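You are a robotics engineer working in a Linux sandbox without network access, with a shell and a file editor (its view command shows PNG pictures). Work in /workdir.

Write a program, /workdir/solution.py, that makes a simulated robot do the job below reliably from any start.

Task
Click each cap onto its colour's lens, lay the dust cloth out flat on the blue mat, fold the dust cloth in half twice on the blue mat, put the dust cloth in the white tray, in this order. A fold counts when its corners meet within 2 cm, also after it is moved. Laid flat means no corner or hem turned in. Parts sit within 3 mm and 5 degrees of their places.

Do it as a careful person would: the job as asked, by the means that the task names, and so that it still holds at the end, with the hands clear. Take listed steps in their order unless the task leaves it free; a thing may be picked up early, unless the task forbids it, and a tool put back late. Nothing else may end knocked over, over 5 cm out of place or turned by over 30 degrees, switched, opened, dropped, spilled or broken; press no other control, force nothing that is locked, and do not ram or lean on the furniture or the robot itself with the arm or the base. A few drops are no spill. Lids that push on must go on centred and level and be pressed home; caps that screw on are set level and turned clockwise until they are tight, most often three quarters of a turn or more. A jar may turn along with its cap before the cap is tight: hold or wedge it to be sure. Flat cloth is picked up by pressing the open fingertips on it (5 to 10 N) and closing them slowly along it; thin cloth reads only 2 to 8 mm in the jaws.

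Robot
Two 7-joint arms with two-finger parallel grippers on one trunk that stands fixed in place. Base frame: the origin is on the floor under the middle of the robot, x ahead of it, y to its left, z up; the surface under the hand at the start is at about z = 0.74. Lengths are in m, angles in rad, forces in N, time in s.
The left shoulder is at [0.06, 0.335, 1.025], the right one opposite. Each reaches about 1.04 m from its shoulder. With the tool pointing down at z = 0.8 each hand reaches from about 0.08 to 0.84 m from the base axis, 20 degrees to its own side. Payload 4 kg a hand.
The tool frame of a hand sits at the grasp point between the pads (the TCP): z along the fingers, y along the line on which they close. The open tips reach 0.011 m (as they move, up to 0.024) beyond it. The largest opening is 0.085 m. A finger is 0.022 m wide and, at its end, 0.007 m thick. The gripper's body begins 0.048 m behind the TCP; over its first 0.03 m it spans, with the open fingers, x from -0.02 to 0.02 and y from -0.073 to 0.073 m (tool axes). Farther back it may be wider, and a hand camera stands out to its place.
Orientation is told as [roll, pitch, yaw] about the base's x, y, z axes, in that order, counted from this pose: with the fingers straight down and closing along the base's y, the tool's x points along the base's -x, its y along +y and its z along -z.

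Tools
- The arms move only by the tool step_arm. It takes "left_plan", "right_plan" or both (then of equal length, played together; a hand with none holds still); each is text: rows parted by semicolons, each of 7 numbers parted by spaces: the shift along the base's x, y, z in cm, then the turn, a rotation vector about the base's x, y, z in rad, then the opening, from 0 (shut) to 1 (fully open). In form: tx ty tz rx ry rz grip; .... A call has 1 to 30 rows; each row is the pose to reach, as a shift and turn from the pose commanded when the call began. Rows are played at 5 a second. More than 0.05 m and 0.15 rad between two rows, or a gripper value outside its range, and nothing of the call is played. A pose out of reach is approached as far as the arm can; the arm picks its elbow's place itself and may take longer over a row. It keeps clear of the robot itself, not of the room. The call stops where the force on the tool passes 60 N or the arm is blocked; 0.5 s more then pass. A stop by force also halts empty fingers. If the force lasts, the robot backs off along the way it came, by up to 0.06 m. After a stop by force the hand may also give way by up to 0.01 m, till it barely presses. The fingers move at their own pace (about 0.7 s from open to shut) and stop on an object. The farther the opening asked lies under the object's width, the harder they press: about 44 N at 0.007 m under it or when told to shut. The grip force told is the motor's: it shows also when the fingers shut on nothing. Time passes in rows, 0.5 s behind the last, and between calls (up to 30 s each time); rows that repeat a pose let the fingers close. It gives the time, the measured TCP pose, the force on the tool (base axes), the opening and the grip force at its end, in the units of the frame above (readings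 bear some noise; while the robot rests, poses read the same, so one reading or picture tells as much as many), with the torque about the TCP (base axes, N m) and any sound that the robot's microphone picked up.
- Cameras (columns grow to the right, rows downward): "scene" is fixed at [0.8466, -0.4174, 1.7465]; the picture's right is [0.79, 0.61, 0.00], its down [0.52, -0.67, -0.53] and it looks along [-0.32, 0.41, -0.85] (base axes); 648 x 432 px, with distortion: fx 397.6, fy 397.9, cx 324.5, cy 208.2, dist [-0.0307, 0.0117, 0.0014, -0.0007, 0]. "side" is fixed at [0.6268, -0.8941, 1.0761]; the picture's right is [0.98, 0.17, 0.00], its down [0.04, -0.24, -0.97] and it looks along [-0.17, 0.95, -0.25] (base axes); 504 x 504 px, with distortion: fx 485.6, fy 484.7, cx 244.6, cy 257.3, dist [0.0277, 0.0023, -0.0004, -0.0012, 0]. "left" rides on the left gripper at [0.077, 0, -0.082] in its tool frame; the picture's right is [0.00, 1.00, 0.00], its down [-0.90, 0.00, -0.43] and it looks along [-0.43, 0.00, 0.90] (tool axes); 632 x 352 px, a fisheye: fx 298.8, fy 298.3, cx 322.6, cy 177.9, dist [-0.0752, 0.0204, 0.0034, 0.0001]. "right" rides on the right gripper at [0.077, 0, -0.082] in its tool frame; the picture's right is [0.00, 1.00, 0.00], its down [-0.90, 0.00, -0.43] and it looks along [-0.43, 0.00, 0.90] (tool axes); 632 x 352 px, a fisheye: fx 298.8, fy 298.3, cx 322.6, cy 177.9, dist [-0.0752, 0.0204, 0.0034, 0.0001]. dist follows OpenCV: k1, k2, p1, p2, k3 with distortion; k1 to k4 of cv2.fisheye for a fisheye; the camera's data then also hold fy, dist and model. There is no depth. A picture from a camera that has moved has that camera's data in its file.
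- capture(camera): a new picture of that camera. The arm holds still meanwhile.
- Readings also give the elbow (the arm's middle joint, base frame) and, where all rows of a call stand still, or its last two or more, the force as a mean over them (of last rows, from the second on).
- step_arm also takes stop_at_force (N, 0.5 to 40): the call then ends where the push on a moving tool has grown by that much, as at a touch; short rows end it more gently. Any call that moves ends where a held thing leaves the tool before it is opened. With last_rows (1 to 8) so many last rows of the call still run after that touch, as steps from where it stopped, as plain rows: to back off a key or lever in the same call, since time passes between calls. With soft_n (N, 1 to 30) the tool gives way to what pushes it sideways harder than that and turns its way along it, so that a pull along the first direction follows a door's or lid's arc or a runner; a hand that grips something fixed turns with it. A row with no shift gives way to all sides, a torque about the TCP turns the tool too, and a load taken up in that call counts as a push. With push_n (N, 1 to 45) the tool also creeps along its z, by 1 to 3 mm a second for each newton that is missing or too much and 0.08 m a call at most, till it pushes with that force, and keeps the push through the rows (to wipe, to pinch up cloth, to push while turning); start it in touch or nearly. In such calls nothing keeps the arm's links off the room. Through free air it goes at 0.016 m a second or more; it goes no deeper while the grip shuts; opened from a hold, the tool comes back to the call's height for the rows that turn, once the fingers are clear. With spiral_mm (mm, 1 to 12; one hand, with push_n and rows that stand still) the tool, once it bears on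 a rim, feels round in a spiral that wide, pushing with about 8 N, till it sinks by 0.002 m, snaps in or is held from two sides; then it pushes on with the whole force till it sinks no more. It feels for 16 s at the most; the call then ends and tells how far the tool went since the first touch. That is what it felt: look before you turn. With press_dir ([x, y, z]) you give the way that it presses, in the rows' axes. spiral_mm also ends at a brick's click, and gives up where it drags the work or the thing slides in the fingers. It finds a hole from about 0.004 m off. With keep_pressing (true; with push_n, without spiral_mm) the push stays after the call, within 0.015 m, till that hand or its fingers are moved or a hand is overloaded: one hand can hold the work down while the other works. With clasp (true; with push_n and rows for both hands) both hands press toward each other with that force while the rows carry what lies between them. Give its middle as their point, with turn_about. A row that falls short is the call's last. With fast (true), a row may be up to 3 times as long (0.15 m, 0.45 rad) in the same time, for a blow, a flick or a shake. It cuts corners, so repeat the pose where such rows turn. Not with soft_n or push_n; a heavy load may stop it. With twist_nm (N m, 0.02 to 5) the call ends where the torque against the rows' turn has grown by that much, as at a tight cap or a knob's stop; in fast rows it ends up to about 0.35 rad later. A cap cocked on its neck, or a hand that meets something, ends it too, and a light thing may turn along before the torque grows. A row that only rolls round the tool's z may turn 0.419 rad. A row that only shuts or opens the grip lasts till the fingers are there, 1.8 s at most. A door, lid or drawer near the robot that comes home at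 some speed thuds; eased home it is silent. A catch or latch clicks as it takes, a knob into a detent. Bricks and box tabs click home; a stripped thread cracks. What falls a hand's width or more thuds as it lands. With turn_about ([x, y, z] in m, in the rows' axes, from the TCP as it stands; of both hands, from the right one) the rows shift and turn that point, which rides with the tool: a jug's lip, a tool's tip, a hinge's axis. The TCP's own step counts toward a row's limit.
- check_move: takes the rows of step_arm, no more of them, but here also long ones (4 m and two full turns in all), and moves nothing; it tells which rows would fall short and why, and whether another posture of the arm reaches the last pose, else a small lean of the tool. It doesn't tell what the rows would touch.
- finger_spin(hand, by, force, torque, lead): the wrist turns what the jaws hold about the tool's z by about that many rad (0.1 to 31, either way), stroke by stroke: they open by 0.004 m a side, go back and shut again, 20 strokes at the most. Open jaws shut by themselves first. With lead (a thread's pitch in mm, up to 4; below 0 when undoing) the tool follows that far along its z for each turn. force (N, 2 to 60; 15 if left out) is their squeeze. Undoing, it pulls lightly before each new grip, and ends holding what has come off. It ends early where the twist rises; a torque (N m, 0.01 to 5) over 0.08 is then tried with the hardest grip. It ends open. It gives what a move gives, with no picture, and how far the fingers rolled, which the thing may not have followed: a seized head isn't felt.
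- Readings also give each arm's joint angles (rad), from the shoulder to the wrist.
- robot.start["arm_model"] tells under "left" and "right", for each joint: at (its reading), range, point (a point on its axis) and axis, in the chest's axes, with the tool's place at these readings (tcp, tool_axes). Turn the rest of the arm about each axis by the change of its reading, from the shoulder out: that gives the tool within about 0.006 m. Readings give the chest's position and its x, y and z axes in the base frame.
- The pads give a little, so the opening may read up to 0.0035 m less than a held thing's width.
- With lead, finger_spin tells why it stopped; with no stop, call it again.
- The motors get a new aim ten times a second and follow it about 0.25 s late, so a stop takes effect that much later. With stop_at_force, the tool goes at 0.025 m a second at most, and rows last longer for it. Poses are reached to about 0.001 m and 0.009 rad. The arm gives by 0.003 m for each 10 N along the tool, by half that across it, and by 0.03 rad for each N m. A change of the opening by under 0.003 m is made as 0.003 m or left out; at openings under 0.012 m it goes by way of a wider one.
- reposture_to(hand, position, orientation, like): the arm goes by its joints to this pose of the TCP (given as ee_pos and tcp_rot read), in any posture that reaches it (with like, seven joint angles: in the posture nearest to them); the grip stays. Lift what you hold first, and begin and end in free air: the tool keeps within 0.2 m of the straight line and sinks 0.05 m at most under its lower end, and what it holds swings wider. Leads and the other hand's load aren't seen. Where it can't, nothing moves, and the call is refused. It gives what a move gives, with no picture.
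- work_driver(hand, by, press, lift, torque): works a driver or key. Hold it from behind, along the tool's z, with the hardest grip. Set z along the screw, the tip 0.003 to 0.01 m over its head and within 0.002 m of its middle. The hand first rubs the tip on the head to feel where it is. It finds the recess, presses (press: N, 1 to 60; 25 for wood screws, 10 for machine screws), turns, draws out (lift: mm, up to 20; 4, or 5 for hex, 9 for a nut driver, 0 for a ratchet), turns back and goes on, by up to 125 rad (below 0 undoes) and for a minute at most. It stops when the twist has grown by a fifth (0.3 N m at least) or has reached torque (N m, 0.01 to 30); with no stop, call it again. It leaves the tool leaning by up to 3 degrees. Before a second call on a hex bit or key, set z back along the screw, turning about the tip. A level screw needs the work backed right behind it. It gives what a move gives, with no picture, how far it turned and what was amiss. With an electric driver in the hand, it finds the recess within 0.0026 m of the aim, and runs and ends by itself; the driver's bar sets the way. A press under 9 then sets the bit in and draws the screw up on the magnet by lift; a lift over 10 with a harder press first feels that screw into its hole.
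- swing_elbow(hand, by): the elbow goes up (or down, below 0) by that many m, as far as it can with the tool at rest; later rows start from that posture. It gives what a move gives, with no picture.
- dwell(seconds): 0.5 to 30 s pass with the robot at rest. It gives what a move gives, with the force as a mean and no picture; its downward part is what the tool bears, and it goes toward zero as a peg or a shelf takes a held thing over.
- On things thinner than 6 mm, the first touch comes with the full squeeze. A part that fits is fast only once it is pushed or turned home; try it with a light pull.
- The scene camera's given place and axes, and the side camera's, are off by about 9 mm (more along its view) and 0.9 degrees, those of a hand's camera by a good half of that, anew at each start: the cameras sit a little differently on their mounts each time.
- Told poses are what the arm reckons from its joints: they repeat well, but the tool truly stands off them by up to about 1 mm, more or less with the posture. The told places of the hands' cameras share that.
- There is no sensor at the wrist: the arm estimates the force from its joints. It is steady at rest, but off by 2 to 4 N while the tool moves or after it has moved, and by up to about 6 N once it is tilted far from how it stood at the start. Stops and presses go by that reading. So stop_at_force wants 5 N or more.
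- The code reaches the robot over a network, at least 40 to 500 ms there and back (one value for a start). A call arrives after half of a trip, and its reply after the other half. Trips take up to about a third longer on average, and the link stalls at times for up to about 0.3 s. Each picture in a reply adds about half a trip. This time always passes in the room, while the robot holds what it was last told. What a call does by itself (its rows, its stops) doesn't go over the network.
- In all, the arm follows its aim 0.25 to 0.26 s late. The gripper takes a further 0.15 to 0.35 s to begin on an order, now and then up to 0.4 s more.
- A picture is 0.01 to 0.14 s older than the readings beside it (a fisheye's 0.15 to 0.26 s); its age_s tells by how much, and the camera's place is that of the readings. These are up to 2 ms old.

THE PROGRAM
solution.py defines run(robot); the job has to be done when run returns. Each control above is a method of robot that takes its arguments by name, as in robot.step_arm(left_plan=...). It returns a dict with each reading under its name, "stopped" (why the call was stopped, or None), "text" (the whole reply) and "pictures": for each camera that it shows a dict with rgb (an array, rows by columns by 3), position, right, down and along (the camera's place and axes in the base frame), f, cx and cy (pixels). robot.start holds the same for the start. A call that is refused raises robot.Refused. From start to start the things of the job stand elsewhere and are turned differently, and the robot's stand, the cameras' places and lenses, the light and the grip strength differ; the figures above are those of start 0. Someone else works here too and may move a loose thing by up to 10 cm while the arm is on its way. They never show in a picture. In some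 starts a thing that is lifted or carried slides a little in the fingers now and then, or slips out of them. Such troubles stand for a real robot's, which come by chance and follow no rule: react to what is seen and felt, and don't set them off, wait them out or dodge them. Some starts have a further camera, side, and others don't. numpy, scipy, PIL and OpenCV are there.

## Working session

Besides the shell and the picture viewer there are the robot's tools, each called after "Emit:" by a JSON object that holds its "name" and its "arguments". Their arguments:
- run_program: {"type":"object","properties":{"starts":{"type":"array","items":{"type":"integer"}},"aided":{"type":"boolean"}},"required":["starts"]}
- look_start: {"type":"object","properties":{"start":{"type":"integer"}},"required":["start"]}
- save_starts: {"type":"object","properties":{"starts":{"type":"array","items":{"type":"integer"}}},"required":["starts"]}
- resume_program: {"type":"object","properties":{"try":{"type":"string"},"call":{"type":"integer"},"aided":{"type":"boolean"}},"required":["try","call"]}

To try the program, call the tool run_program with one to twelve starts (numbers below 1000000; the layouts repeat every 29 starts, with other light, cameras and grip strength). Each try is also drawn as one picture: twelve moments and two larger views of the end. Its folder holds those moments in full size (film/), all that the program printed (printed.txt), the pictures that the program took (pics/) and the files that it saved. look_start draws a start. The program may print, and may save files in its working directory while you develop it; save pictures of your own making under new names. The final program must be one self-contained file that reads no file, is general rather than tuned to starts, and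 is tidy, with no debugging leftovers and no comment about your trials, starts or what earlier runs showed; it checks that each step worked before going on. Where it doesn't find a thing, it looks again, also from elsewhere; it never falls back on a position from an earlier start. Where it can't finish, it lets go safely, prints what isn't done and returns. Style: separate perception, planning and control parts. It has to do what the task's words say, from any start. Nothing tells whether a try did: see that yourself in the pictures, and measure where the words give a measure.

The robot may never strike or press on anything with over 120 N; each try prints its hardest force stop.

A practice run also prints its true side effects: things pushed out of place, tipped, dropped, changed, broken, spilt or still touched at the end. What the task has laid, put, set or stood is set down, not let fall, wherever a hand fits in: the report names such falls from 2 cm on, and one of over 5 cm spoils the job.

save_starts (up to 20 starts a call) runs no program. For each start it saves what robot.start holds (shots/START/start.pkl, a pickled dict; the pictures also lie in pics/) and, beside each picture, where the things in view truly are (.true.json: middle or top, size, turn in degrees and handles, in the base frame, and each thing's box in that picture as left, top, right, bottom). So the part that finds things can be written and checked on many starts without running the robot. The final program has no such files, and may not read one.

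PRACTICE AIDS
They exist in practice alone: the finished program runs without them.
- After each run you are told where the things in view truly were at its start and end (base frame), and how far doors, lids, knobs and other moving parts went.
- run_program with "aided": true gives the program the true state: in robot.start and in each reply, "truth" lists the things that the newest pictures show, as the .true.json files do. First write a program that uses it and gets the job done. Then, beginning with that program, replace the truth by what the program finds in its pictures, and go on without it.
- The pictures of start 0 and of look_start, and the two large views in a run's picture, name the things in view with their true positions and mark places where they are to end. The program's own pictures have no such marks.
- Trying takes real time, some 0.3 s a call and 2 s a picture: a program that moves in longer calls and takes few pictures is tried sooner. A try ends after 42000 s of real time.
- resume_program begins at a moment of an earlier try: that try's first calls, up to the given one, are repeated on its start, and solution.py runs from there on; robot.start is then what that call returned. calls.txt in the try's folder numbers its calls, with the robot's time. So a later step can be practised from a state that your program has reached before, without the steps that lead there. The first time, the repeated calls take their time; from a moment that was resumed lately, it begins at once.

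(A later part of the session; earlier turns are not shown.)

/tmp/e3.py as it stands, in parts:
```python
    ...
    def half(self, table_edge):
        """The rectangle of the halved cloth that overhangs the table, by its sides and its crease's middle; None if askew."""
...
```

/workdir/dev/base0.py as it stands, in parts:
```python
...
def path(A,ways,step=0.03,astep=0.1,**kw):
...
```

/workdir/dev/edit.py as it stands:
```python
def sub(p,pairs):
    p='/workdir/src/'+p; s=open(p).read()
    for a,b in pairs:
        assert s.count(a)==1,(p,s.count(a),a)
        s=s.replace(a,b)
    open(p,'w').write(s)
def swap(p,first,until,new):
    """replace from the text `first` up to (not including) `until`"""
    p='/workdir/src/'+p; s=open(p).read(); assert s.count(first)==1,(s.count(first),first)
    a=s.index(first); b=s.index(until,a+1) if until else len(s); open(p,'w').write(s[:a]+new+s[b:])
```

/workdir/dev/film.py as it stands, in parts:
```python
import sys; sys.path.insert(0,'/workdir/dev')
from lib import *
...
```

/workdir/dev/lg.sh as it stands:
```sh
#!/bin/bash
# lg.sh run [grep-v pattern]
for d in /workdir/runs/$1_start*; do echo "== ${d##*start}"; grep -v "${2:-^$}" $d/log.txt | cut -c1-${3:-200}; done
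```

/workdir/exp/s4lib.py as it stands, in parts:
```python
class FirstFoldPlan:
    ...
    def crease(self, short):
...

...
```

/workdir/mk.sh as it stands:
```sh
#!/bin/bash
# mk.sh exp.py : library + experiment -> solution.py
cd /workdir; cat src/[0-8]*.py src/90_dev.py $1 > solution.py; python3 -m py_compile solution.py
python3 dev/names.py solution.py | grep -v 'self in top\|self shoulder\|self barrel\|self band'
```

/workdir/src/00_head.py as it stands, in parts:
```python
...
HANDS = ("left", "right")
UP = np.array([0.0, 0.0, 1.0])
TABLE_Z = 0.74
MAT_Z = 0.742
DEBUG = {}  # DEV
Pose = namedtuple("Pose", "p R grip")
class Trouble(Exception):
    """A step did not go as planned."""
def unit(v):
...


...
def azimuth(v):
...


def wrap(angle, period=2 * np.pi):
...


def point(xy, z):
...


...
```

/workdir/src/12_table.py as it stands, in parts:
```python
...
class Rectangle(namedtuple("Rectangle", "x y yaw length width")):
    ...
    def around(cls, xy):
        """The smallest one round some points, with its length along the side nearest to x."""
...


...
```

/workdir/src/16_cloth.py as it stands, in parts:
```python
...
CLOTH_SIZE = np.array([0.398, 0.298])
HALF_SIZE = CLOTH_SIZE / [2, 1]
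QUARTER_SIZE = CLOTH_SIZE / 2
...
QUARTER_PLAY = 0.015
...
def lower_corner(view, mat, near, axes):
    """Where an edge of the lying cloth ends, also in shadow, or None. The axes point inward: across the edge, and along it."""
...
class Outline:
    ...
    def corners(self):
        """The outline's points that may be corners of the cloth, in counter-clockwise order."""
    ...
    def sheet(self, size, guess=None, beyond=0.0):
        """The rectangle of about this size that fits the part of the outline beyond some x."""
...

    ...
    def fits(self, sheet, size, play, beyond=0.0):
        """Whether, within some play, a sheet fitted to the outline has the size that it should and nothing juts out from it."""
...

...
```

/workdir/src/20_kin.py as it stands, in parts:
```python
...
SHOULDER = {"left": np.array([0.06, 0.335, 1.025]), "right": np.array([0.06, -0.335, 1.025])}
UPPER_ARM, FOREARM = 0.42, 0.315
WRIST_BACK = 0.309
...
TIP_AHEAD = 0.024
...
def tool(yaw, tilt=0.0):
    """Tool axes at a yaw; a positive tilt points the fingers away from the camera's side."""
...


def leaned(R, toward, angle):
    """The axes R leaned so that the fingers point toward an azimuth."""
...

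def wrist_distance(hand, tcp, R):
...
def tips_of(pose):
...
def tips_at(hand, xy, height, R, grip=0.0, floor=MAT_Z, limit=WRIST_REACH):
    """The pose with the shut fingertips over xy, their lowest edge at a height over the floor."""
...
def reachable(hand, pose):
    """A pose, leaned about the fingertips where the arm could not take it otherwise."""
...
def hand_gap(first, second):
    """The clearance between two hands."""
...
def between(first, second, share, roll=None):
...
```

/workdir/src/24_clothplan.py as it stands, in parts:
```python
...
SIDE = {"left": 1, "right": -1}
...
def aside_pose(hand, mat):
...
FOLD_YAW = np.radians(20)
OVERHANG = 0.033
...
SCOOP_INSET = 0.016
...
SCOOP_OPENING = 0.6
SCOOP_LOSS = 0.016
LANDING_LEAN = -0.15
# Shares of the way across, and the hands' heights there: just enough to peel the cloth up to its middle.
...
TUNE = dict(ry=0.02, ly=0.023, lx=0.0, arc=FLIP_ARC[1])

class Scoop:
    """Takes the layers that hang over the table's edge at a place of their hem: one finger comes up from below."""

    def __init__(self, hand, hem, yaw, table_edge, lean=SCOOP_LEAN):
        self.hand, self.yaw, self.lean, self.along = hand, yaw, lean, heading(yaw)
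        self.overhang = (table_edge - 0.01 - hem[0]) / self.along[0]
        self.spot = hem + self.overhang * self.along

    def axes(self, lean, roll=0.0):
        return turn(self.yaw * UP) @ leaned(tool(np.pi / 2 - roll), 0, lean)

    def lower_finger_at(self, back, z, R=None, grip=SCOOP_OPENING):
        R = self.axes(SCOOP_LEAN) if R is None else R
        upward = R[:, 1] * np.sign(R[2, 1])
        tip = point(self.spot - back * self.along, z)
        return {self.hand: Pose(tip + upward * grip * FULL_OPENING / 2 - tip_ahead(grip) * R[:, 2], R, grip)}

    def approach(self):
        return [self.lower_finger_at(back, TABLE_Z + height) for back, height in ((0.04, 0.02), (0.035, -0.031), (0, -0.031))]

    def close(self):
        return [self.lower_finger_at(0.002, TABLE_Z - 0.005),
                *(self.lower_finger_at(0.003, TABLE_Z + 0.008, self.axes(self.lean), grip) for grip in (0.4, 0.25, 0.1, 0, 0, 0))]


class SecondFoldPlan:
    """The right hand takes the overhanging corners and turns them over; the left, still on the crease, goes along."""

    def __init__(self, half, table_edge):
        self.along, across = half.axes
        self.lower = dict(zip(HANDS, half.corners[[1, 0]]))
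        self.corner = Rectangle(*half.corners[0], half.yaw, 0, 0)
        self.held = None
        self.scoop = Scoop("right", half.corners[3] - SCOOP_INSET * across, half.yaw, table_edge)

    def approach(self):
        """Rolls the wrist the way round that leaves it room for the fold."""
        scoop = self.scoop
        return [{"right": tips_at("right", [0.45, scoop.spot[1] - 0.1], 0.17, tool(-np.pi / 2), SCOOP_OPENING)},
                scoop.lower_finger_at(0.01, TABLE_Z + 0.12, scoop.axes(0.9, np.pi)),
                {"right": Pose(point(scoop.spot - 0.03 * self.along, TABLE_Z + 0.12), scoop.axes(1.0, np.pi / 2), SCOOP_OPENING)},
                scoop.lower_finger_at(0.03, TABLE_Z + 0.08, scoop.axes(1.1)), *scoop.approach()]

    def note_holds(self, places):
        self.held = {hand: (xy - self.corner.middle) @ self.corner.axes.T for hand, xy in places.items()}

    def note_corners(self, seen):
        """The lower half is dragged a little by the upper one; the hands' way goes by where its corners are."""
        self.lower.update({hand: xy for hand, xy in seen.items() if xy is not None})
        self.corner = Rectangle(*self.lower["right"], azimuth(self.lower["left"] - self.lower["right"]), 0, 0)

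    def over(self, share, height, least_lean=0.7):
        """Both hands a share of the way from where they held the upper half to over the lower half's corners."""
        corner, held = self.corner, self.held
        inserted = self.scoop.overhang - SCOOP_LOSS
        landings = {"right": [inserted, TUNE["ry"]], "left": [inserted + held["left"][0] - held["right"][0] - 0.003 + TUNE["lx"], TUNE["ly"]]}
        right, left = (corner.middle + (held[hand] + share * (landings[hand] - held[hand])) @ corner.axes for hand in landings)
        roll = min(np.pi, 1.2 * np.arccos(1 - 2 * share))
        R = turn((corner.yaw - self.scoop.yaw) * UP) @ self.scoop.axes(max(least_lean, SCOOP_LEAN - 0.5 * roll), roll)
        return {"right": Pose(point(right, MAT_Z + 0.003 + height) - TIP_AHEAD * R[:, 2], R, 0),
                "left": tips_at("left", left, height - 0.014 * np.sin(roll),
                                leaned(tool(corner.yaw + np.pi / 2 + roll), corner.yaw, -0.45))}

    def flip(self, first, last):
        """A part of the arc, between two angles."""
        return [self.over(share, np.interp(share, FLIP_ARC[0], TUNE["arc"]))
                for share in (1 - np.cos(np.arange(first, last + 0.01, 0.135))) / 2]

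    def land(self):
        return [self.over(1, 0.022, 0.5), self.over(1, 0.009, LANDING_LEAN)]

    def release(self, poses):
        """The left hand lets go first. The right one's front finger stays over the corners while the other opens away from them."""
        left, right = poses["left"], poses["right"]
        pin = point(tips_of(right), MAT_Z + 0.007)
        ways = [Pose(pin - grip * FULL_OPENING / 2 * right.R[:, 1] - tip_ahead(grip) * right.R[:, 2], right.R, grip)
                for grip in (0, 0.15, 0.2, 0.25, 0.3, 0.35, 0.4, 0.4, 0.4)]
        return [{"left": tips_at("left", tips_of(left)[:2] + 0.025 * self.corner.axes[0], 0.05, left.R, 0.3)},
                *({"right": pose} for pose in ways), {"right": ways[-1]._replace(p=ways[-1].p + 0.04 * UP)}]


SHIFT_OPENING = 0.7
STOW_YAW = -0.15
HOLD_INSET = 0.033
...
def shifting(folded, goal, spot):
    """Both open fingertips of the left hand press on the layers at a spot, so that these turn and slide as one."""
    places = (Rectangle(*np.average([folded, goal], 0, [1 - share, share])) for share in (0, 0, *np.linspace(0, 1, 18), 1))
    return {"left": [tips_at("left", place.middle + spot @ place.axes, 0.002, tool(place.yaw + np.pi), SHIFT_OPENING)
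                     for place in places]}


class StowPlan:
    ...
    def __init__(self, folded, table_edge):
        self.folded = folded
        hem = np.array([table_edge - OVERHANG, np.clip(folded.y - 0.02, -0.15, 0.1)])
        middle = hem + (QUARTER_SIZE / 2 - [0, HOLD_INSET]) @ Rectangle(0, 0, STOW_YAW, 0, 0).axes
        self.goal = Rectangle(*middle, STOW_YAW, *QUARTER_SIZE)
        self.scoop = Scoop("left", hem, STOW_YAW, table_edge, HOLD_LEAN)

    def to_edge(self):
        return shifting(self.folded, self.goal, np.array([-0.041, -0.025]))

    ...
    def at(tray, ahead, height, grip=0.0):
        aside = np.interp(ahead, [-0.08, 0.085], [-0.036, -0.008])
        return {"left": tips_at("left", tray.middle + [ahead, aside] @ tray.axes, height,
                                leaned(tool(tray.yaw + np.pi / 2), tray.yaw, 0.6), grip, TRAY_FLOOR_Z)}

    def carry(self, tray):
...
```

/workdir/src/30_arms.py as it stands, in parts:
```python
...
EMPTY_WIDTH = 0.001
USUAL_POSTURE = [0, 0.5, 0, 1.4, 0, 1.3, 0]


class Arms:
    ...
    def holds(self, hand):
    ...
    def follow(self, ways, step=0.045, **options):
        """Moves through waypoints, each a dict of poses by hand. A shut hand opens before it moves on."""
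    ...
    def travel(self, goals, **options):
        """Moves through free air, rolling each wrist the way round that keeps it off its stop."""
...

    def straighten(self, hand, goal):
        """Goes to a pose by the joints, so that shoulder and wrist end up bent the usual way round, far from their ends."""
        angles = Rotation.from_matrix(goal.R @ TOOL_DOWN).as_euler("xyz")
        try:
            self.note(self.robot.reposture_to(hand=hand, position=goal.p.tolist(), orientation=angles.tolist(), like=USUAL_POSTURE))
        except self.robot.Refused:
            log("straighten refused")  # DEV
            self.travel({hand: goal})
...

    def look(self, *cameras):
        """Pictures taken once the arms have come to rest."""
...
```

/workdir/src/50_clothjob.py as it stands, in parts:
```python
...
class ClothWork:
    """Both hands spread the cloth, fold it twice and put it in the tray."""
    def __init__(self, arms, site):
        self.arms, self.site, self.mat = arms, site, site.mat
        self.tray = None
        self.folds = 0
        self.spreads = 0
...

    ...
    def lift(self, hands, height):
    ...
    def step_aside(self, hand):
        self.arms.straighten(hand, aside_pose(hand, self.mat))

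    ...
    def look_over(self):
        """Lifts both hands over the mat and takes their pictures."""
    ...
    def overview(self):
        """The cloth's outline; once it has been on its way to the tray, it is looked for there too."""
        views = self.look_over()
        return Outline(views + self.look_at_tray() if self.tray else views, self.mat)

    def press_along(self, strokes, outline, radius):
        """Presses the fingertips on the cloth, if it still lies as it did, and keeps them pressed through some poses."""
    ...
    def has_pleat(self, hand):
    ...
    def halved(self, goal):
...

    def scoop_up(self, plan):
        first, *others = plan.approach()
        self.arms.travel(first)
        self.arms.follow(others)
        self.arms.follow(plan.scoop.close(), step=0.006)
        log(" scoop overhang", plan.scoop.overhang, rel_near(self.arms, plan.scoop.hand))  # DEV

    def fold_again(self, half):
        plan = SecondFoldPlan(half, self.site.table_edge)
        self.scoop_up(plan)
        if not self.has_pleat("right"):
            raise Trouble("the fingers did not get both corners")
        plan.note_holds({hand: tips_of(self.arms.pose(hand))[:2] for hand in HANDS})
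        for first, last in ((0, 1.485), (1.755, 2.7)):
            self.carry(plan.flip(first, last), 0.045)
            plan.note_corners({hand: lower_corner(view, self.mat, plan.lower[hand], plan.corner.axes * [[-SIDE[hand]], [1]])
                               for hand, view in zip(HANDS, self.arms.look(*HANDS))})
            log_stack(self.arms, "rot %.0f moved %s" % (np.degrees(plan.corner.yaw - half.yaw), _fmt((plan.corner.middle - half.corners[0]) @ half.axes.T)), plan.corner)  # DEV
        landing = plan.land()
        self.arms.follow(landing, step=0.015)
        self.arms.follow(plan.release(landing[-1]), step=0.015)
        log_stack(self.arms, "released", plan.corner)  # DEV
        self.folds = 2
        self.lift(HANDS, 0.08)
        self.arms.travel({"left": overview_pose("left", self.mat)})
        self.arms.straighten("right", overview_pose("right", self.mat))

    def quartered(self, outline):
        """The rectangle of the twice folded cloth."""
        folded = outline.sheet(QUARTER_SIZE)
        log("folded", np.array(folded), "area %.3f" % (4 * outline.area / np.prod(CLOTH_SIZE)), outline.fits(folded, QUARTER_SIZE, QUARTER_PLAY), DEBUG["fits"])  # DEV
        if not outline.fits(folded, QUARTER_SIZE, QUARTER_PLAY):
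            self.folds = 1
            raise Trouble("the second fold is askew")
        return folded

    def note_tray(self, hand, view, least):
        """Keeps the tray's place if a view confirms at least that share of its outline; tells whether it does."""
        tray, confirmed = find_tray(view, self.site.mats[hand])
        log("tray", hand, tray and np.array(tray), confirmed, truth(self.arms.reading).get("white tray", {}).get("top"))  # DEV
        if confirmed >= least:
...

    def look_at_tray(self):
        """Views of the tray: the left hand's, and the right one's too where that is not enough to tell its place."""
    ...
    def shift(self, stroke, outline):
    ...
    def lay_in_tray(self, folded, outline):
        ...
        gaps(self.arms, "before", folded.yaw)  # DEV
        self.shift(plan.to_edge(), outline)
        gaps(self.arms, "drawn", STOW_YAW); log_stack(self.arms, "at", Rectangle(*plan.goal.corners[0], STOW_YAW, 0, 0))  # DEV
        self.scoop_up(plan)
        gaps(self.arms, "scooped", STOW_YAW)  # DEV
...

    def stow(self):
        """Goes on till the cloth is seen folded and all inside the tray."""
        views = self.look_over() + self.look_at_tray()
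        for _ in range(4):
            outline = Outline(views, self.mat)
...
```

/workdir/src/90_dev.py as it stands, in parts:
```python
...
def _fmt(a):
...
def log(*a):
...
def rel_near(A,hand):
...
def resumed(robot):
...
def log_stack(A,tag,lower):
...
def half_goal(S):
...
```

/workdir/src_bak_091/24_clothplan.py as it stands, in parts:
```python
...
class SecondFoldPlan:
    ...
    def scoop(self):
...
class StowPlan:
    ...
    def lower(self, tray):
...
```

```bash
cd /workdir; cp -r src src_bak_154; python3 - <<'EOF'
import sys; sys.path.insert(0,'/workdir/dev')
from edit import *
swap('24_clothplan.py','LANDING_LEAN = ','class Scoop:','''

''')
swap('24_clothplan.py','class SecondFoldPlan:','SHIFT_OPENING =','''class SecondFoldPlan:
    """Hangs the half in front of the table by its crease and two corners, draws its lower end on to the mat, and brings the upper one back."""

    def __init__(self, half, mat, table_edge):
        self.scoop = Scoop("right", half.corners[3] - SCOOP_INSET * half.axes[1], half.yaw, table_edge)
        near_edge = np.array([table_edge + 0.053, np.clip(0, mat.y - 0.04, mat.y + 0.04)])
        self.lower = {hand: near_edge + [0, SIDE[hand] * HALF_SIZE[0] / 2] for hand in HANDS}
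        self.holds = self.start = None

    def above_corners(self):
        return tips_at("right", self.scoop.spot + [-0.02, -0.07], 0.2, self.scoop.axes(1.0), SCOOP_OPENING)

    def approach(self):
        return [self.scoop.lower_finger_at(0.03, TABLE_Z + 0.08, self.scoop.axes(1.1)), *self.scoop.approach()]

    def note_holds(self, places):
        """Where the hands hold the upper end: along it from its corners, and in from it."""
        way, inserted = places["left"] - places["right"], self.scoop.overhang - SCOOP_LOSS
        self.holds = {"right": np.array([inserted, -0.016]), "left": np.array([inserted + np.linalg.norm(way) - 0.003, -0.018])}
        yaw = azimuth(way)
        self.start = Rectangle(*(places["right"] - self.holds["right"] @ Rectangle(0, 0, yaw, 0, 0).axes), yaw, 0, 0)

    def note_corners(self, seen):
        """Moves the lower end to where its corners are seen."""
        moved = {hand: xy - self.lower[hand] for hand, xy in seen.items() if xy is not None}
        self.lower = {hand: xy + moved.get(hand, sum(moved.values())) for hand, xy in self.lower.items()}

    @property
    def end(self):
        """The lower end, from its corners toward its crease."""
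        return Rectangle(*self.lower["right"], azimuth(self.lower["left"] - self.lower["right"]), 0, 0)

    @property
    def goal(self):
        return Rectangle(*(self.end.middle + QUARTER_SIZE / [2, -2] @ self.end.axes), self.end.yaw, *QUARTER_SIZE)

    def both(self, ahead, height, roll, lean, share=1.0, grip=0.0):
        """The upper end some way ahead of the lower one, or a share of the way there from where it lay."""
        end = Rectangle(*np.average([self.start, self.end], 0, [1 - share, share]))
        poses = {}
        for hand in HANDS:
            part = min(1, 0.4 + 1.2 * share) if hand == "left" else 1
            R = leaned(tool(end.yaw + np.pi / 2 + SIDE[hand] * part * roll), end.yaw, -SIDE[hand] * part * lean)
            tips = point(end.middle + self.holds[hand] @ end.axes + [ahead, 0], MAT_Z + height)
            poses[hand] = Pose(tips - TIP_AHEAD * R[:, 2], R, grip)
        return poses

    def hang(self):
        return [self.both(0.01, 0.045, 0.3, 1.3, 0), self.both(0.05, 0.125, 0.9, 1.1, 0.1), self.both(0.05, 0.225, 1.4, 1.05, 0.4),
                self.both(0, 0.313, 1.57, 1.1, 0.8), self.both(-0.11, 0.313, 1.57, 1.1), self.both(-0.11, 0.253, 1.57, 1.1)]

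    def lay(self):
        return [self.both(-0.01, 0.248, 1.6, 1.1), self.both(0.08, 0.213, 1.7, 1.1), self.both(0.14, 0.153, 1.7, 1.1),
                self.both(0.15, 0.118, 1.7, 1.1), self.both(0.145, 0.103, 1.5, 1.1)]

    def back(self, ahead):
        height, roll, lean = (np.interp(ahead, [0, 0.1], ends) for ends in ((0.027, 0.076), (0, 0.9), (0.8, 1.0)))
        return [self.both(ahead, height, roll, lean)]

    def land(self):
        return [*self.back(0.008), self.both(0, 0.017, 0, 0.75)]

    def release(self, hand):
        pose = self.both(0, 0.067, 0, 0.75, grip=0.25)[hand]
        return [{hand: pose._replace(p=pose.p + point(SIDE[hand] * 0.015 * self.end.axes[0], 0))}]


''')
sub('24_clothplan.py',[('for share in (0, 0, *np.linspace(0, 1, 18), 1))','for share in (0, 0, *np.linspace(0, 1, 26), 1))'),
('middle = hem + (QUARTER_SIZE / 2 - [0, HOLD_INSET]) @','middle = hem + (QUARTER_SIZE / [2, -2] + [0, HOLD_INSET]) @'),
('np.clip(folded.y - 0.02, -0.15, 0.1)','np.clip(folded.y + 0.02, -0.15, 0.1)'),
('np.array([-0.041, -0.025])','np.array([-0.041, 0.025])'),('[-0.036, -0.008]','[0.036, 0.008]')])
swap('50_clothjob.py','    def scoop_up(self, plan):','    def note_tray(','''    def scoop_up(self, plan):
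        first, *others = plan.approach()
        self.arms.travel(first)
        self.arms.follow(others)
        self.arms.follow(plan.scoop.close(), step=0.006)
        log(" scoop overhang", plan.scoop.overhang, rel_near(self.arms, plan.scoop.hand))  # DEV

    def fold_again(self, half):
        plan = SecondFoldPlan(half, self.mat, self.site.table_edge)
        self.arms.reposture("right", plan.above_corners(), WRIST_BENT_BACK)
        self.arms.follow(plan.approach())
        self.arms.follow(plan.scoop.close(), step=0.006)
        log(" scoop overhang", plan.scoop.overhang, rel_near(self.arms, plan.scoop.hand))  # DEV
        if not self.has_pleat("right"):
            raise Trouble("the fingers did not get both corners")
        plan.note_holds({hand: tips_of(self.arms.pose(hand))[:2] for hand in HANDS})
        self.carry(plan.hang(), 0.03)
        self.carry(plan.lay(), 0.02)
        for ahead in (0.1, 0.05):
            self.carry(plan.back(ahead), 0.02)
            seen = {hand: lower_corner(view, self.mat, plan.lower[hand], plan.end.axes * [[-SIDE[hand]], [-1]])
                    for hand, view in zip(HANDS, self.arms.look(*HANDS))}
            log("  seen", [xy if xy is None else xy - plan.lower[hand] for hand, xy in seen.items()])  # DEV
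            plan.note_corners(seen)
        log_stack(self.arms, "late", plan.end)  # DEV
        self.arms.follow(plan.land(), step=0.015)
        for hand in ("right", "left"):
            self.arms.follow(plan.release(hand), step=0.03)
        self.folds, self.folded = 2, plan.goal
        self.lift(HANDS, 0.08)

    def quartered(self, outline):
        """The rectangle of the twice folded cloth, turned about as it was last."""
        guess = Rectangle.around(outline.border)
        self.folded = outline.sheet(QUARTER_SIZE, guess._replace(yaw=self.folded.yaw + wrap(guess.yaw - self.folded.yaw, np.pi / 2)))
        log("folded", np.array(self.folded), "area %.3f" % (4 * outline.area / np.prod(CLOTH_SIZE)), outline.fits(self.folded, QUARTER_SIZE, QUARTER_PLAY), DEBUG["fits"])  # DEV
        if not outline.fits(self.folded, QUARTER_SIZE, QUARTER_PLAY):
            self.folds = 1
            raise Trouble("the second fold is askew")
        return self.folded

''')
sub('50_clothjob.py',[('        self.tray = None\n','        self.tray = self.folded = None\n'),
('        self.shift(plan.to_edge(), outline)\n','        self.shift(plan.to_edge(), outline)\n        self.folded = plan.goal\n'),
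('Rectangle(*plan.goal.corners[0], STOW_YAW, 0, 0)','Rectangle(*plan.goal.corners[3], STOW_YAW, 0, 0)'),
('self.arms.straighten(hand, aside_pose(hand, self.mat))','self.arms.reposture(hand, aside_pose(hand, self.mat))')])
sub('35_site.py',[('arms.straighten(','arms.reposture(')])
sub('30_arms.py',[('USUAL_POSTURE = [0, 0.5, 0, 1.4, 0, 1.3, 0]\n','USUAL_POSTURE = (0, 0.5, 0, 1.4, 0, 1.3, 0)\nWRIST_BENT_BACK = (0.8, 0.7, -0.6, 2.0, -1.2, -1.0, -0.9)\n'),
('''    def straighten(self, hand, goal):
        """Goes to a pose by the joints, so that shoulder and wrist end up bent the usual way round, far from their ends."""''','''    def reposture(self, hand, goal, posture=USUAL_POSTURE):
        """Goes to a pose by the joints, so that shoulder and wrist end up bent the way round that a posture has them."""'''),('like=USUAL_POSTURE','like=list(posture)')])
EOF
grep -n straighten src/*.py | grep -v "DEV"; cat > exp/s10.py <<'EOF'
def run(robot):
    A,S=resumed(robot); W=ClothWork(A,S)
    try:
        W.fold_again(W.halved(half_goal(S))); W.stow(); log('DONE')
    except Exception as t:
        import traceback; log('CRASH',traceback.format_exc()[-300:])
EOF
./mk.sh exp/s10.py
```

```text
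(no output)
```

Emit:
{"name": "resume_program", "arguments": {"try": "144_start20", "call": 215, "aided": true}}

```text
start 20: the program ran to its end; ended at 455 s after 6 calls; force stops 0; side effects: lc cloth is still touched; picture: runs/155_start20/film.png
truly, at the start (base frame, m): purple lens cap middle [0.679, -0.394, 0.746], turned -60.0 degrees; red lens cap middle [0.584, -0.353, 0.746], turned -91.0 degrees; yellow lens cap middle [0.474, -0.479, 0.746], turned 30.0 degrees; green lens cap middle [0.746, -0.381, 0.746], turned 132.0 degrees; blue lens cap middle [0.493, -0.363, 0.746], turned -162.0 degrees; dust cloth middle [0.616, 0.021, 0.751], its own corners [[0.486, -0.178, 0.743], [0.635, -0.114, 0.743], [0.755, 0.211, 0.76], [0.618, 0.148, 0.743]], 39% lying open; blue mat top [0.675, 0.04, 0.742], turned -90.0 degrees; white tray top [0.613, 0.445, 0.744], turned -89.0 degrees; chamber cover middle [0.58, -0.52, 0.757], turned -90.0 degrees; scrap tray middle [0.72, -0.52, 0.751], turned -90.0 degrees
truly, at the end (base frame, m): purple lens cap middle [0.503, -0.27, 0.776], turned -37.0 degrees; red lens cap middle [0.555, -0.27, 0.782], turned -125.0 degrees; yellow lens cap middle [0.611, -0.27, 0.79], turned 7.0 degrees; green lens cap middle [0.67, -0.27, 0.778], turned 160.0 degrees; blue lens cap middle [0.733, -0.27, 0.786], turned -83.0 degrees; dust cloth middle [0.569, 0.072, 0.81], its own corners [[0.517, -0.065, 0.744], [0.481, 0.087, 0.931], [0.48, 0.085, 0.932], [0.519, -0.061, 0.746]], 33% lying open; blue mat top [0.675, 0.04, 0.742], turned -90.0 degrees; white tray top [0.613, 0.445, 0.744], turned -89.0 degrees; white tray middle [0.613, 0.445, 0.755], turned -89.0 degrees
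```

```bash
cd /workdir; dev/lg.sh 155 "site\|half" 200
```

```text
== 20
straighten 444.2000 [0.96, 0.438, -0.401, 2.288, -1.213, -0.925, -1.002]
 scoop overhang 0.0358 (r c1 w2.5 [-13.4 0.1 -18.0])
  STEP t=454.6  (left hand out of reach, approached as far as the arm can: row 12 (row 12: joint 6 at its end (1 is at the shoulder); short by 0.011 m and 0.122 rad)) l [0.6291, 0.1877, 0.9181] F[0.0,
CRASH arms.follow(ways, step=step)
    ~~~~~~~~~~~~~~~~^^^^^^^^^^^^^^^^^
  File "solution.py", line 1300, in follow
    self.play(rows, **options)
    ~~~~~~~~~^^^^^^^^^^^^^^^^^
  File "solution.py", line 1283, in play
    raise Trouble("an arm could not go on")
<run_path>.Trouble: an arm could not go on
```

```bash
cd /workdir/dev; cat > t4.py <<'EOF'
from lib import *
def bend(hand,pose):
    wrist=pose.p-WRIST_BACK*pose.R[:,2]; way=unit(wrist-SHOULDER[hand]); span=min(np.linalg.norm(wrist-SHOULDER[hand]),UPPER_ARM+FOREARM)
    along=(UPPER_ARM**2-FOREARM**2+span**2)/(2*span); elbow=SHOULDER[hand]+along*way+np.sqrt(max(UPPER_ARM**2-along**2,0))*unit(UP-way*way[2])
    return np.arccos(unit(wrist-elbow)@pose.R[:,2])
def check(ways,now):
    for w in ways:
        out=[]
        for h in w:
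            g=reachable(h,w[h]); P=[between(now[h],g,s) for s in np.linspace(0,1,8)]; d=[wrist_distance(h,p.p,p.R) for p in P]
            out.append('%s %s d %.3f-%.3f bend %.2f'%(h[0],np.round(tips_of(g),2),min(d),max(d),max(bend(h,p) for p in P))); now[h]=g
        print('  ',*out,'gap %.3f'%hand_gap(*now.values()))
if __name__=='__main__':
  for my in (-0.11,0.09):
    mat=Rectangle(0.675,my,0,0.457,0.493); o=np.array([0.432-OVERHANG,min(0.15,my+0.17)]); half=Rectangle(*(o+HALF_SIZE*[0.5,-0.5]@Rectangle(0,0,FOLD_YAW,0,0).axes),FOLD_YAW,*HALF_SIZE)
    plan=SecondFoldPlan(half,mat,0.432); r=plan.scoop.close()[-1]['right']; l=tips_at('left',tips_of(r)[:2]+0.162*half.axes[0],0.01,leaned(tool(FOLD_YAW+np.pi/2),FOLD_YAW,-0.45))
    plan.note_holds({'left':tips_of(l)[:2],'right':tips_of(r)[:2]}); a=plan.above_corners(); print(my,wrist_distance('right',a.p,a.R))
    check(plan.hang()+plan.lay()[1::3]+plan.land()[1:],{'left':l,'right':r})
EOF
python3 t4.py
```

```text
-0.11 0.2557056886660089
   l [0.58 0.1  0.79] d 0.673-0.699 bend 1.71 r [0.43 0.05 0.79] d 0.320-0.346 bend 1.58 gap 0.147
   l [0.62 0.1  0.87] d 0.699-0.731 bend 2.00 r [0.48 0.03 0.87] d 0.275-0.320 bend 1.51 gap 0.149
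   l [0.61 0.08 0.97] d 0.730-0.733 bend 2.08 r [ 0.5  -0.04  0.97] d 0.257-0.285 bend 1.13 gap 0.153
   l [0.53 0.03 1.06] d 0.568-0.730 bend 2.07 r [ 0.49 -0.12  1.06] d 0.285-0.406 bend 1.23 gap 0.156
   l [ 0.39 -0.01  1.06] d 0.382-0.568 bend 1.52 r [ 0.39 -0.17  1.06] d 0.399-0.406 bend 1.49 gap 0.156
   l [ 0.39 -0.01  1.  ] d 0.357-0.382 bend 1.15 r [ 0.39 -0.17  1.  ] d 0.375-0.399 bend 1.49 gap 0.156
   l [ 0.58 -0.01  0.96] d 0.357-0.531 bend 1.19 r [ 0.58 -0.17  0.96] d 0.375-0.543 bend 1.43 gap 0.156
   l [ 0.65 -0.01  0.84] d 0.531-0.591 bend 1.19 r [ 0.65 -0.17  0.84] d 0.543-0.601 bend 1.43 gap 0.156
   l [ 0.5  -0.01  0.76] d 0.458-0.591 bend 1.19 r [ 0.5  -0.17  0.76] d 0.445-0.601 bend 1.39 gap 0.144
0.09 0.33641740500930645
   l [0.58 0.19 0.79] d 0.654-0.682 bend 1.67 r [0.43 0.14 0.79] d 0.401-0.421 bend 1.41 gap 0.147
   l [0.62 0.19 0.87] d 0.682-0.729 bend 2.05 r [0.48 0.12 0.87] d 0.356-0.401 bend 1.32 gap 0.150
   l [0.61 0.18 0.97] d 0.729-0.732 bend 2.18 r [0.5  0.06 0.97] d 0.322-0.356 bend 0.94 gap 0.153
   l [0.53 0.14 1.06] d 0.576-0.730 bend 2.18 r [ 0.49 -0.01  1.06] d 0.330-0.400 bend 1.01 gap 0.156
   l [0.39 0.11 1.06] d 0.386-0.576 bend 1.69 r [ 0.39 -0.05  1.06] d 0.377-0.400 bend 1.26 gap 0.156
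   l [0.39 0.11 1.  ] d 0.362-0.386 bend 1.39 r [ 0.39 -0.05  1.  ] d 0.353-0.377 bend 1.26 gap 0.156
   l [0.58 0.11 0.96] d 0.362-0.534 bend 1.35 r [ 0.58 -0.05  0.96] d 0.353-0.527 bend 1.26 gap 0.156
   l [0.65 0.11 0.84] d 0.534-0.593 bend 1.35 r [ 0.65 -0.05  0.84] d 0.527-0.587 bend 1.26 gap 0.156
   l [0.5  0.11 0.76] d 0.444-0.593 bend 1.32 r [ 0.5  -0.05  0.76] d 0.446-0.587 bend 1.24 gap 0.144
```

```bash
cd /workdir; python3 - <<'EOF'
import sys; sys.path.insert(0,'/workdir/dev')
from edit import *
sub('24_clothplan.py',[('part = min(1, 0.4 + 1.2 * share) if','part = 0.35 + 0.65 * share if'),
('self.both(0.05, 0.125, 0.9, 1.1, 0.1), self.both(0.05, 0.225, 1.4, 1.05, 0.4),\n                self.both(0, 0.313, 1.57, 1.1, 0.8)','self.both(0.045, 0.125, 0.8, 1.0, 0.2), self.both(0.035, 0.225, 1.2, 0.9, 0.55),\n                self.both(-0.02, 0.313, 1.57, 1.1, 0.9)'),
('self.scoop.spot + [-0.02, -0.07], 0.2, self.scoop.axes(1.0)','self.scoop.spot + [0, -0.05], 0.2, self.scoop.axes(0.9)')])
EOF
cd dev; python3 t4.py | grep -v "\[ *0.39\|\[ *0.65\|\[ *0.5 "; cd ..; ./mk.sh exp/s10.py
```

```text
-0.11 0.30248878075526836
   l [0.58 0.1  0.79] d 0.673-0.684 bend 1.60 r [0.43 0.05 0.79] d 0.320-0.346 bend 1.58 gap 0.143
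   l [0.62 0.09 0.87] d 0.684-0.713 bend 1.81 r [0.48 0.01 0.87] d 0.259-0.320 bend 1.51 gap 0.143
   l [ 0.58 -0.01  0.96] d 0.357-0.531 bend 1.19 r [ 0.58 -0.17  0.96] d 0.375-0.543 bend 1.43 gap 0.156
0.09 0.3795823061850429
   l [0.58 0.19 0.79] d 0.654-0.666 bend 1.56 r [0.43 0.14 0.79] d 0.401-0.421 bend 1.41 gap 0.143
   l [0.62 0.19 0.87] d 0.666-0.699 bend 1.78 r [0.48 0.1  0.87] d 0.337-0.401 bend 1.32 gap 0.143
   l [0.58 0.11 0.96] d 0.362-0.534 bend 1.35 r [ 0.58 -0.05  0.96] d 0.353-0.527 bend 1.26 gap 0.156
```

```bash
cd /workdir; sed -i 's/self.both(0.045, 0.125, 0.8, 1.0, 0.2), self.both(0.035, 0.225, 1.2, 0.9, 0.55)/self.both(0.06, 0.125, 0.8, 0.92, 0.15), self.both(0.045, 0.225, 1.2, 0.85, 0.55)/' src/24_clothplan.py; cd dev; python3 t4.py | sed -n '3,5p;13,15p'; cd ..; ./mk.sh exp/s10.py
```

```text
   l [0.63 0.1  0.87] d 0.684-0.722 bend 1.85 r [0.49 0.02 0.87] d 0.280-0.320 bend 1.51 gap 0.138
   l [0.6  0.06 0.97] d 0.680-0.722 bend 1.85 r [ 0.51 -0.07  0.97] d 0.298-0.363 bend 0.71 gap 0.148
   l [0.5  0.01 1.06] d 0.513-0.680 bend 1.67 r [ 0.47 -0.15  1.06] d 0.363-0.432 bend 1.37 gap 0.155
   l [0.63 0.19 0.87] d 0.666-0.705 bend 1.78 r [0.49 0.11 0.87] d 0.363-0.401 bend 1.32 gap 0.138
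   l [0.6  0.17 0.97] d 0.671-0.705 bend 1.78 r [0.51 0.04 0.97] d 0.363-0.393 bend 0.59 gap 0.148
   l [0.5  0.13 1.06] d 0.517-0.671 bend 1.73 r [ 0.47 -0.03  1.06] d 0.392-0.419 bend 1.15 gap 0.155
```

Emit:
{"name": "resume_program", "arguments": {"try": "145_start23", "call": 229, "aided": true}}

```text
start 23: the program ran to its end; ended at 515 s after 48 calls; force stops 0; side effects: none; picture: runs/156_start23/film.png
truly, at the start (base frame, m): purple lens cap middle [0.77, -0.499, 0.746], turned 80.0 degrees; red lens cap middle [0.753, -0.433, 0.746], turned 13.0 degrees; yellow lens cap middle [0.481, -0.471, 0.746], turned -97.0 degrees; green lens cap middle [0.671, -0.453, 0.746], turned 61.0 degrees; blue lens cap middle [0.569, -0.453, 0.746], turned -61.0 degrees; dust cloth middle [0.667, -0.033, 0.751], its own corners [[0.587, -0.256, 0.743], [0.718, -0.159, 0.743], [0.754, 0.185, 0.762], [0.638, 0.092, 0.743]], 38% lying open; blue mat top [0.675, -0.06, 0.742], turned -90.0 degrees; white tray top [0.698, 0.343, 0.744], turned -88.0 degrees; chamber cover middle [0.58, -0.62, 0.757], turned -90.0 degrees; scrap tray middle [0.72, -0.62, 0.751], turned -90.0 degrees
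truly, at the end (base frame, m): purple lens cap middle [0.503, -0.37, 0.776], turned 91.0 degrees; red lens cap middle [0.555, -0.37, 0.782], turned 24.0 degrees; yellow lens cap middle [0.611, -0.37, 0.79], turned -120.0 degrees; green lens cap middle [0.67, -0.37, 0.778], turned 44.0 degrees; blue lens cap middle [0.733, -0.37, 0.786], turned 17.0 degrees; dust cloth middle [0.693, 0.34, 0.748], its own corners [[0.588, 0.403, 0.746], [0.587, 0.395, 0.751], [0.59, 0.388, 0.752], [0.594, 0.403, 0.745]], 27% lying open; blue mat top [0.675, -0.06, 0.742], turned -90.0 degrees; white tray top [0.698, 0.343, 0.744], turned -88.0 degrees; white tray middle [0.698, 0.343, 0.755], turned -88.0 degrees; chamber cover middle [0.58, -0.62, 0.757], turned -90.0 degrees; scrap tray middle [0.72, -0.62, 0.751], turned -90.0 degrees
```

```bash
cd /workdir; dev/lg.sh 156 "site\|half" 200
```

```text
== 23
straighten 411.8000 [0.559, 0.457, -0.77, 2.239, -1.3, -0.911, -0.756]
 scoop overhang 0.0350 (r c1 w2.7 [-12.7 1.4 -19.8])
  seen ([9.6 -3.3] [-4.4 -3.0])
  seen ([3.5 -1.1] [-7.1 1.6])
  late [-1.1 1.0] [11.9 -62] [14.6 -60] [2.9 1.5]
 CLOTH overview t450 [467 -122 744] [475 -126 748] 10:10 20:13 21:4 30:4 31:12 32:14 open 0.27 top 0.771
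tray left [699 344 34 266 216] 1.0000 None
folded [553 -34 1448 201 151] area 1.049 True ([1.7 1.9] [-6.1 -2.8 0.0 2.0 3.1] 628)
   stow [7.9 -4.3] [10.9 -2.4] [1.1 4.0] max 14 w85.3
in tray 0.3759
   before [-3.0 -8.4] [-0.6 -11.2] [4.1 -0.5] max 14 w85.3
   drawn [-10.0 -7.6] [-7.4 -11.2] [3.3 -1.5] max 19 w69.7
  at [8.4 -6.4] [-1.5 -14.0] [1.0 -17.6] [11.7 -7.9]
 scoop overhang 0.0233 (l c3 w4.9 [-25 1.3 -16.4])
   scooped [-1.9 -7.4] [-0.3 -11.2] [6.1 -0.1] max 16 w4.9
tray left [699 343 36 266 215] 0.5417 None
tray left [699 344 35 266 216] 1.0000 None
folded [697 340 99 202 150] area 1.023 True ([2.9 1.3] [-3.0 -2.4 0.0 2.5 3.1] 511)
   stow [-1.3 -8.0] [1.5 -15.1] [6.0 -0.2] max 17 w85.3
in tray -0.0238
DONE
```

```bash
cd /workdir; cat > dev/t5.py <<'EOF'
from lib import *
rows=[]
for r in sys.argv[1:]:
    d=glob.glob(f'/workdir/runs/{r}_start*')[0]; L,R=(sorted(glob.glob(d+f'/pics/*_{c}.png')) for c in HANDS); L=[f for f in L if '/000' not in f]; R=[f for f in R if '/000' not in f]
    im=[cv2.resize(cv2.imread(f)[:,90:542],(256,200),interpolation=cv2.INTER_AREA) for f in (L[0],R[1],L[1],R[2],R[3])]; rows.append(np.hstack(im))
cv2.imwrite('/workdir/v/a.png',np.vstack(rows))
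EOF
cd dev; python3 t5.py 156
```

```text
(no output)
```

View /workdir/v/a.png

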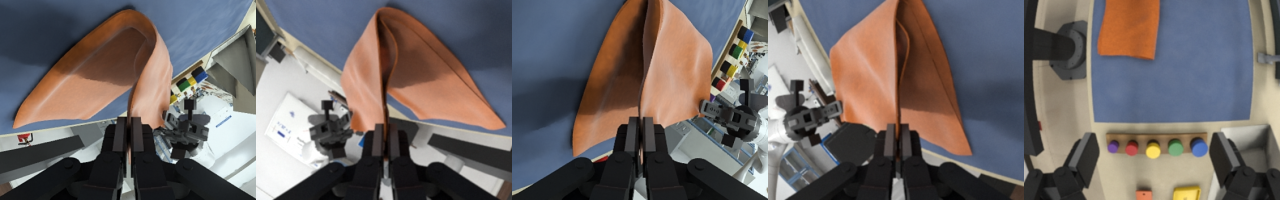

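```bash
cd /workdir; python3 - <<'EOF'
import sys; sys.path.insert(0,'/workdir/dev')
from edit import *
swap('24_clothplan.py','''    def lay(self):
        return [self.both(-0.01, 0.248''','    def release(self, hand):','''    def lay(self):
        return [self.both(-0.01, 0.248, 1.6, 1.1), self.both(0.08, 0.213, 1.7, 1.1), self.both(0.14, 0.153, 1.7, 1.1),
                self.both(0.14, 0.12, 1.5, 1.1)]

    def back(self, ahead):
        """On an arc round the cloth's middle, so that the lower half is not dragged."""
        return [self.both(ahead, *(np.interp(ahead, [0.01, 0.04, 0.09], values) for values in TUNE["arc"]))]

    def land(self):
        return [*self.back(0.01), self.both(0, 0.017, 0, 0.75)]

''')
sub('24_clothplan.py',[('class SecondFoldPlan:','TUNE = dict(arc=((0.037, 0.068, 0.102), (0.15, 0.5, 1.0), (0.8, 0.9, 1.0)))\n\n\nclass SecondFoldPlan:')])
sub('50_clothjob.py',[('for ahead in (0.1, 0.05):','for ahead in (0.09, 0.04):'),
('''            log("  seen", [xy if xy is None else xy - plan.lower[hand] for hand, xy in seen.items()])  # DEV
''','''            log_stack(self.arms, "seen " + _fmt([xy if xy is None else xy - plan.lower[hand] for hand, xy in seen.items()]), plan.end)  # DEV
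'''),('''        log_stack(self.arms, "late", plan.end)  # DEV
''','''        DEBUG["end"] = plan.end  # DEV
'''),('''        views = self.look_over() + self.look_at_tray()
        for _ in range(4):''','''        views = self.look_over()
        log_stack(self.arms, "released", DEBUG["end"])  # DEV
        views += self.look_at_tray()
        for _ in range(4):''')])
EOF
./mk.sh exp/s10.py
```

```text
(no output)
```

Emit:
{"name": "resume_program", "arguments": {"try": "147_start26", "call": 249, "aided": true}}

```text
start 26: the program ran to its end; ended at 476 s after 48 calls; force stops 0; side effects: none; picture: runs/157_start26/film.png
truly, at the start (base frame, m): purple lens cap middle [0.732, -0.282, 0.746], turned 120.0 degrees; red lens cap middle [0.648, -0.287, 0.746], turned -174.0 degrees; yellow lens cap middle [0.447, -0.266, 0.746], turned -52.0 degrees; green lens cap middle [0.497, -0.421, 0.746], turned 167.0 degrees; blue lens cap middle [0.566, -0.297, 0.746], turned -166.0 degrees; dust cloth middle [0.639, 0.078, 0.751], its own corners [[0.485, -0.102, 0.743], [0.642, -0.056, 0.743], [0.8, 0.25, 0.761], [0.658, 0.205, 0.743]], 39% lying open; blue mat top [0.675, 0.09, 0.742], turned -90.0 degrees; white tray top [0.68, 0.485, 0.744], turned -87.0 degrees; chamber cover middle [0.58, -0.47, 0.757], turned -90.0 degrees
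truly, at the end (base frame, m): purple lens cap middle [0.503, -0.22, 0.776], turned 114.0 degrees; red lens cap middle [0.607, -0.371, 0.746], turned -178.0 degrees; yellow lens cap middle [0.611, -0.22, 0.79], turned -39.0 degrees; green lens cap middle [0.67, -0.22, 0.778], turned -130.0 degrees; blue lens cap middle [0.733, -0.22, 0.786], turned -169.0 degrees; dust cloth middle [0.675, 0.484, 0.749], its own corners [[0.569, 0.545, 0.746], [0.571, 0.538, 0.75], [0.574, 0.535, 0.752], [0.575, 0.544, 0.745]], 26% lying open; blue mat top [0.675, 0.09, 0.742], turned -90.0 degrees; white tray top [0.68, 0.485, 0.744], turned -87.0 degrees; chamber cover middle [0.58, -0.47, 0.757], turned -90.0 degrees; white tray middle [0.68, 0.485, 0.755], turned -87.0 degrees; scrap tray middle [0.72, -0.47, 0.751], turned -90.0 degrees
```

Emit:
{"name": "resume_program", "arguments": {"try": "156_start23", "call": 229, "aided": true}}

```text
start 23: the program ran to its end; ended at 512 s after 48 calls; force stops 0; side effects: none; picture: runs/158_start23/film.png
truly, at the start (base frame, m): purple lens cap middle [0.77, -0.499, 0.746], turned 80.0 degrees; red lens cap middle [0.753, -0.433, 0.746], turned 13.0 degrees; yellow lens cap middle [0.481, -0.471, 0.746], turned -97.0 degrees; green lens cap middle [0.671, -0.453, 0.746], turned 61.0 degrees; blue lens cap middle [0.569, -0.453, 0.746], turned -61.0 degrees; dust cloth middle [0.667, -0.033, 0.751], its own corners [[0.587, -0.256, 0.743], [0.718, -0.159, 0.743], [0.754, 0.185, 0.762], [0.638, 0.092, 0.743]], 38% lying open; blue mat top [0.675, -0.06, 0.742], turned -90.0 degrees; white tray top [0.698, 0.343, 0.744], turned -88.0 degrees; chamber cover middle [0.58, -0.62, 0.757], turned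 -90.0 degrees; scrap tray middle [0.72, -0.62, 0.751], turned -90.0 degrees
truly, at the end (base frame, m): purple lens cap middle [0.503, -0.37, 0.776], turned 91.0 degrees; red lens cap middle [0.555, -0.37, 0.782], turned 24.0 degrees; yellow lens cap middle [0.611, -0.37, 0.79], turned -120.0 degrees; green lens cap middle [0.67, -0.37, 0.778], turned 44.0 degrees; blue lens cap middle [0.733, -0.37, 0.786], turned 17.0 degrees; dust cloth middle [0.693, 0.348, 0.748], its own corners [[0.588, 0.406, 0.746], [0.587, 0.402, 0.752], [0.59, 0.394, 0.754], [0.592, 0.404, 0.745]], 27% lying open; blue mat top [0.675, -0.06, 0.742], turned -90.0 degrees; white tray top [0.698, 0.343, 0.744], turned -88.0 degrees; white tray middle [0.698, 0.343, 0.755], turned -88.0 degrees; chamber cover middle [0.58, -0.62, 0.757], turned -90.0 degrees; scrap tray middle [0.72, -0.62, 0.751], turned -90.0 degrees
```

```bash
cd /workdir; for r in 157 158; do dev/lg.sh $r "site\|half\|straighten\|tray\|CLOTH" 170; done
```

```text
== 26
 scoop overhang 0.0351 (r c1 w2.9 [-12.3 0.3 -18.7])
  seen ([19.7 -28] [2.1 -27]) [-27 -2.1] [7.5 -99] [9.5 -98] [-24 -1.1]
  seen ([0.4 -3.5] [-24 4.8]) [-0.8 22] [9.2 -45] [11.9 -42] [2.1 23]
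  released [-4.2 2.3] [-2.4 -1.4] [0.8 -1.7] [-0.3 3.1]
folded [550 10.9 1404 198 148] area 1.043 True ([-0.8 -0.7] [-3.6 -2.5 -0.0 2.9 6.9] 581)
   stow [4.0 0.8] [5.2 3.7] [0.2 4.0] max 9 w85.3
   before [1.6 -3.8] [4.8 -4.3] [3.9 0.7] max 9 w85.3
   drawn [-7.3 -5.2] [-5.0 -6.8] [2.3 -1.7] max 17 w57.6
  at [8.7 -3.2] [1.4 -8.4] [3.7 -10.1] [11.0 -4.9]
 scoop overhang 0.0233 (l c3 w4.3 [-25 1.0 -17.3])
   scooped [0.7 -4.9] [2.0 -6.8] [5.2 -1.2] max 9 w4.3
folded [679 484 110 200 150] area 0.984 True ([0.5 0.8] [-3.1 -2.2 -0.1 1.6 2.3] 334)
   stow [1.6 -7.1] [4.5 -10.3] [5.9 -1.3] max 13 w85.3
DONE
== 23
 scoop overhang 0.0350 (r c1 w2.7 [-13.1 0.6 -18.6])
  seen ([-1.0 -1.1] [-4.6 -1.5]) [-0.4 6.7] [9.6 -98] [11.6 -98] [1.6 4.7]
  seen ([1.1 -0.3] [-0.9 0.5]) [1.1 3.1] [7.9 -45] [10.9 -43] [3.1 1.1]
  released [0.5 4.1] [-2.4 1.1] [-0.3 -0.9] [2.6 2.2]
folded [553 -27 1559 201 150] area 1.047 True ([2.4 0.9] [-3.6 -2.9 -0.2 2.4 3.4] 640)
   stow [2.9 -3.1] [5.0 -1.2] [2.1 1.9] max 9 w85.3
   before [-3.0 -3.0] [-0.9 -5.0] [2.0 -2.0] max 9 w85.3
   drawn [-8.6 -3.3] [-8.2 -6.3] [2.4 -2.7] max 16 w59.1
  at [11.1 -4.0] [2.5 -7.4] [3.0 -10.3] [13.5 -6.7]
 scoop overhang 0.0233 (l c3 w4.3 [-25 1.5 -14.7])
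   scooped [-2.5 -3.4] [-1.9 -7.4] [4.6 -3.4] max 13 w4.3
folded [697 347 157 201 152] area 1.029 True ([1.9 2.9] [-4.2 -2.2 -0.0 2.5 2.8] 515)
   stow [-1.1 -4.0] [1.6 -12.1] [3.9 -2.1] max 15 w85.3
DONE
```

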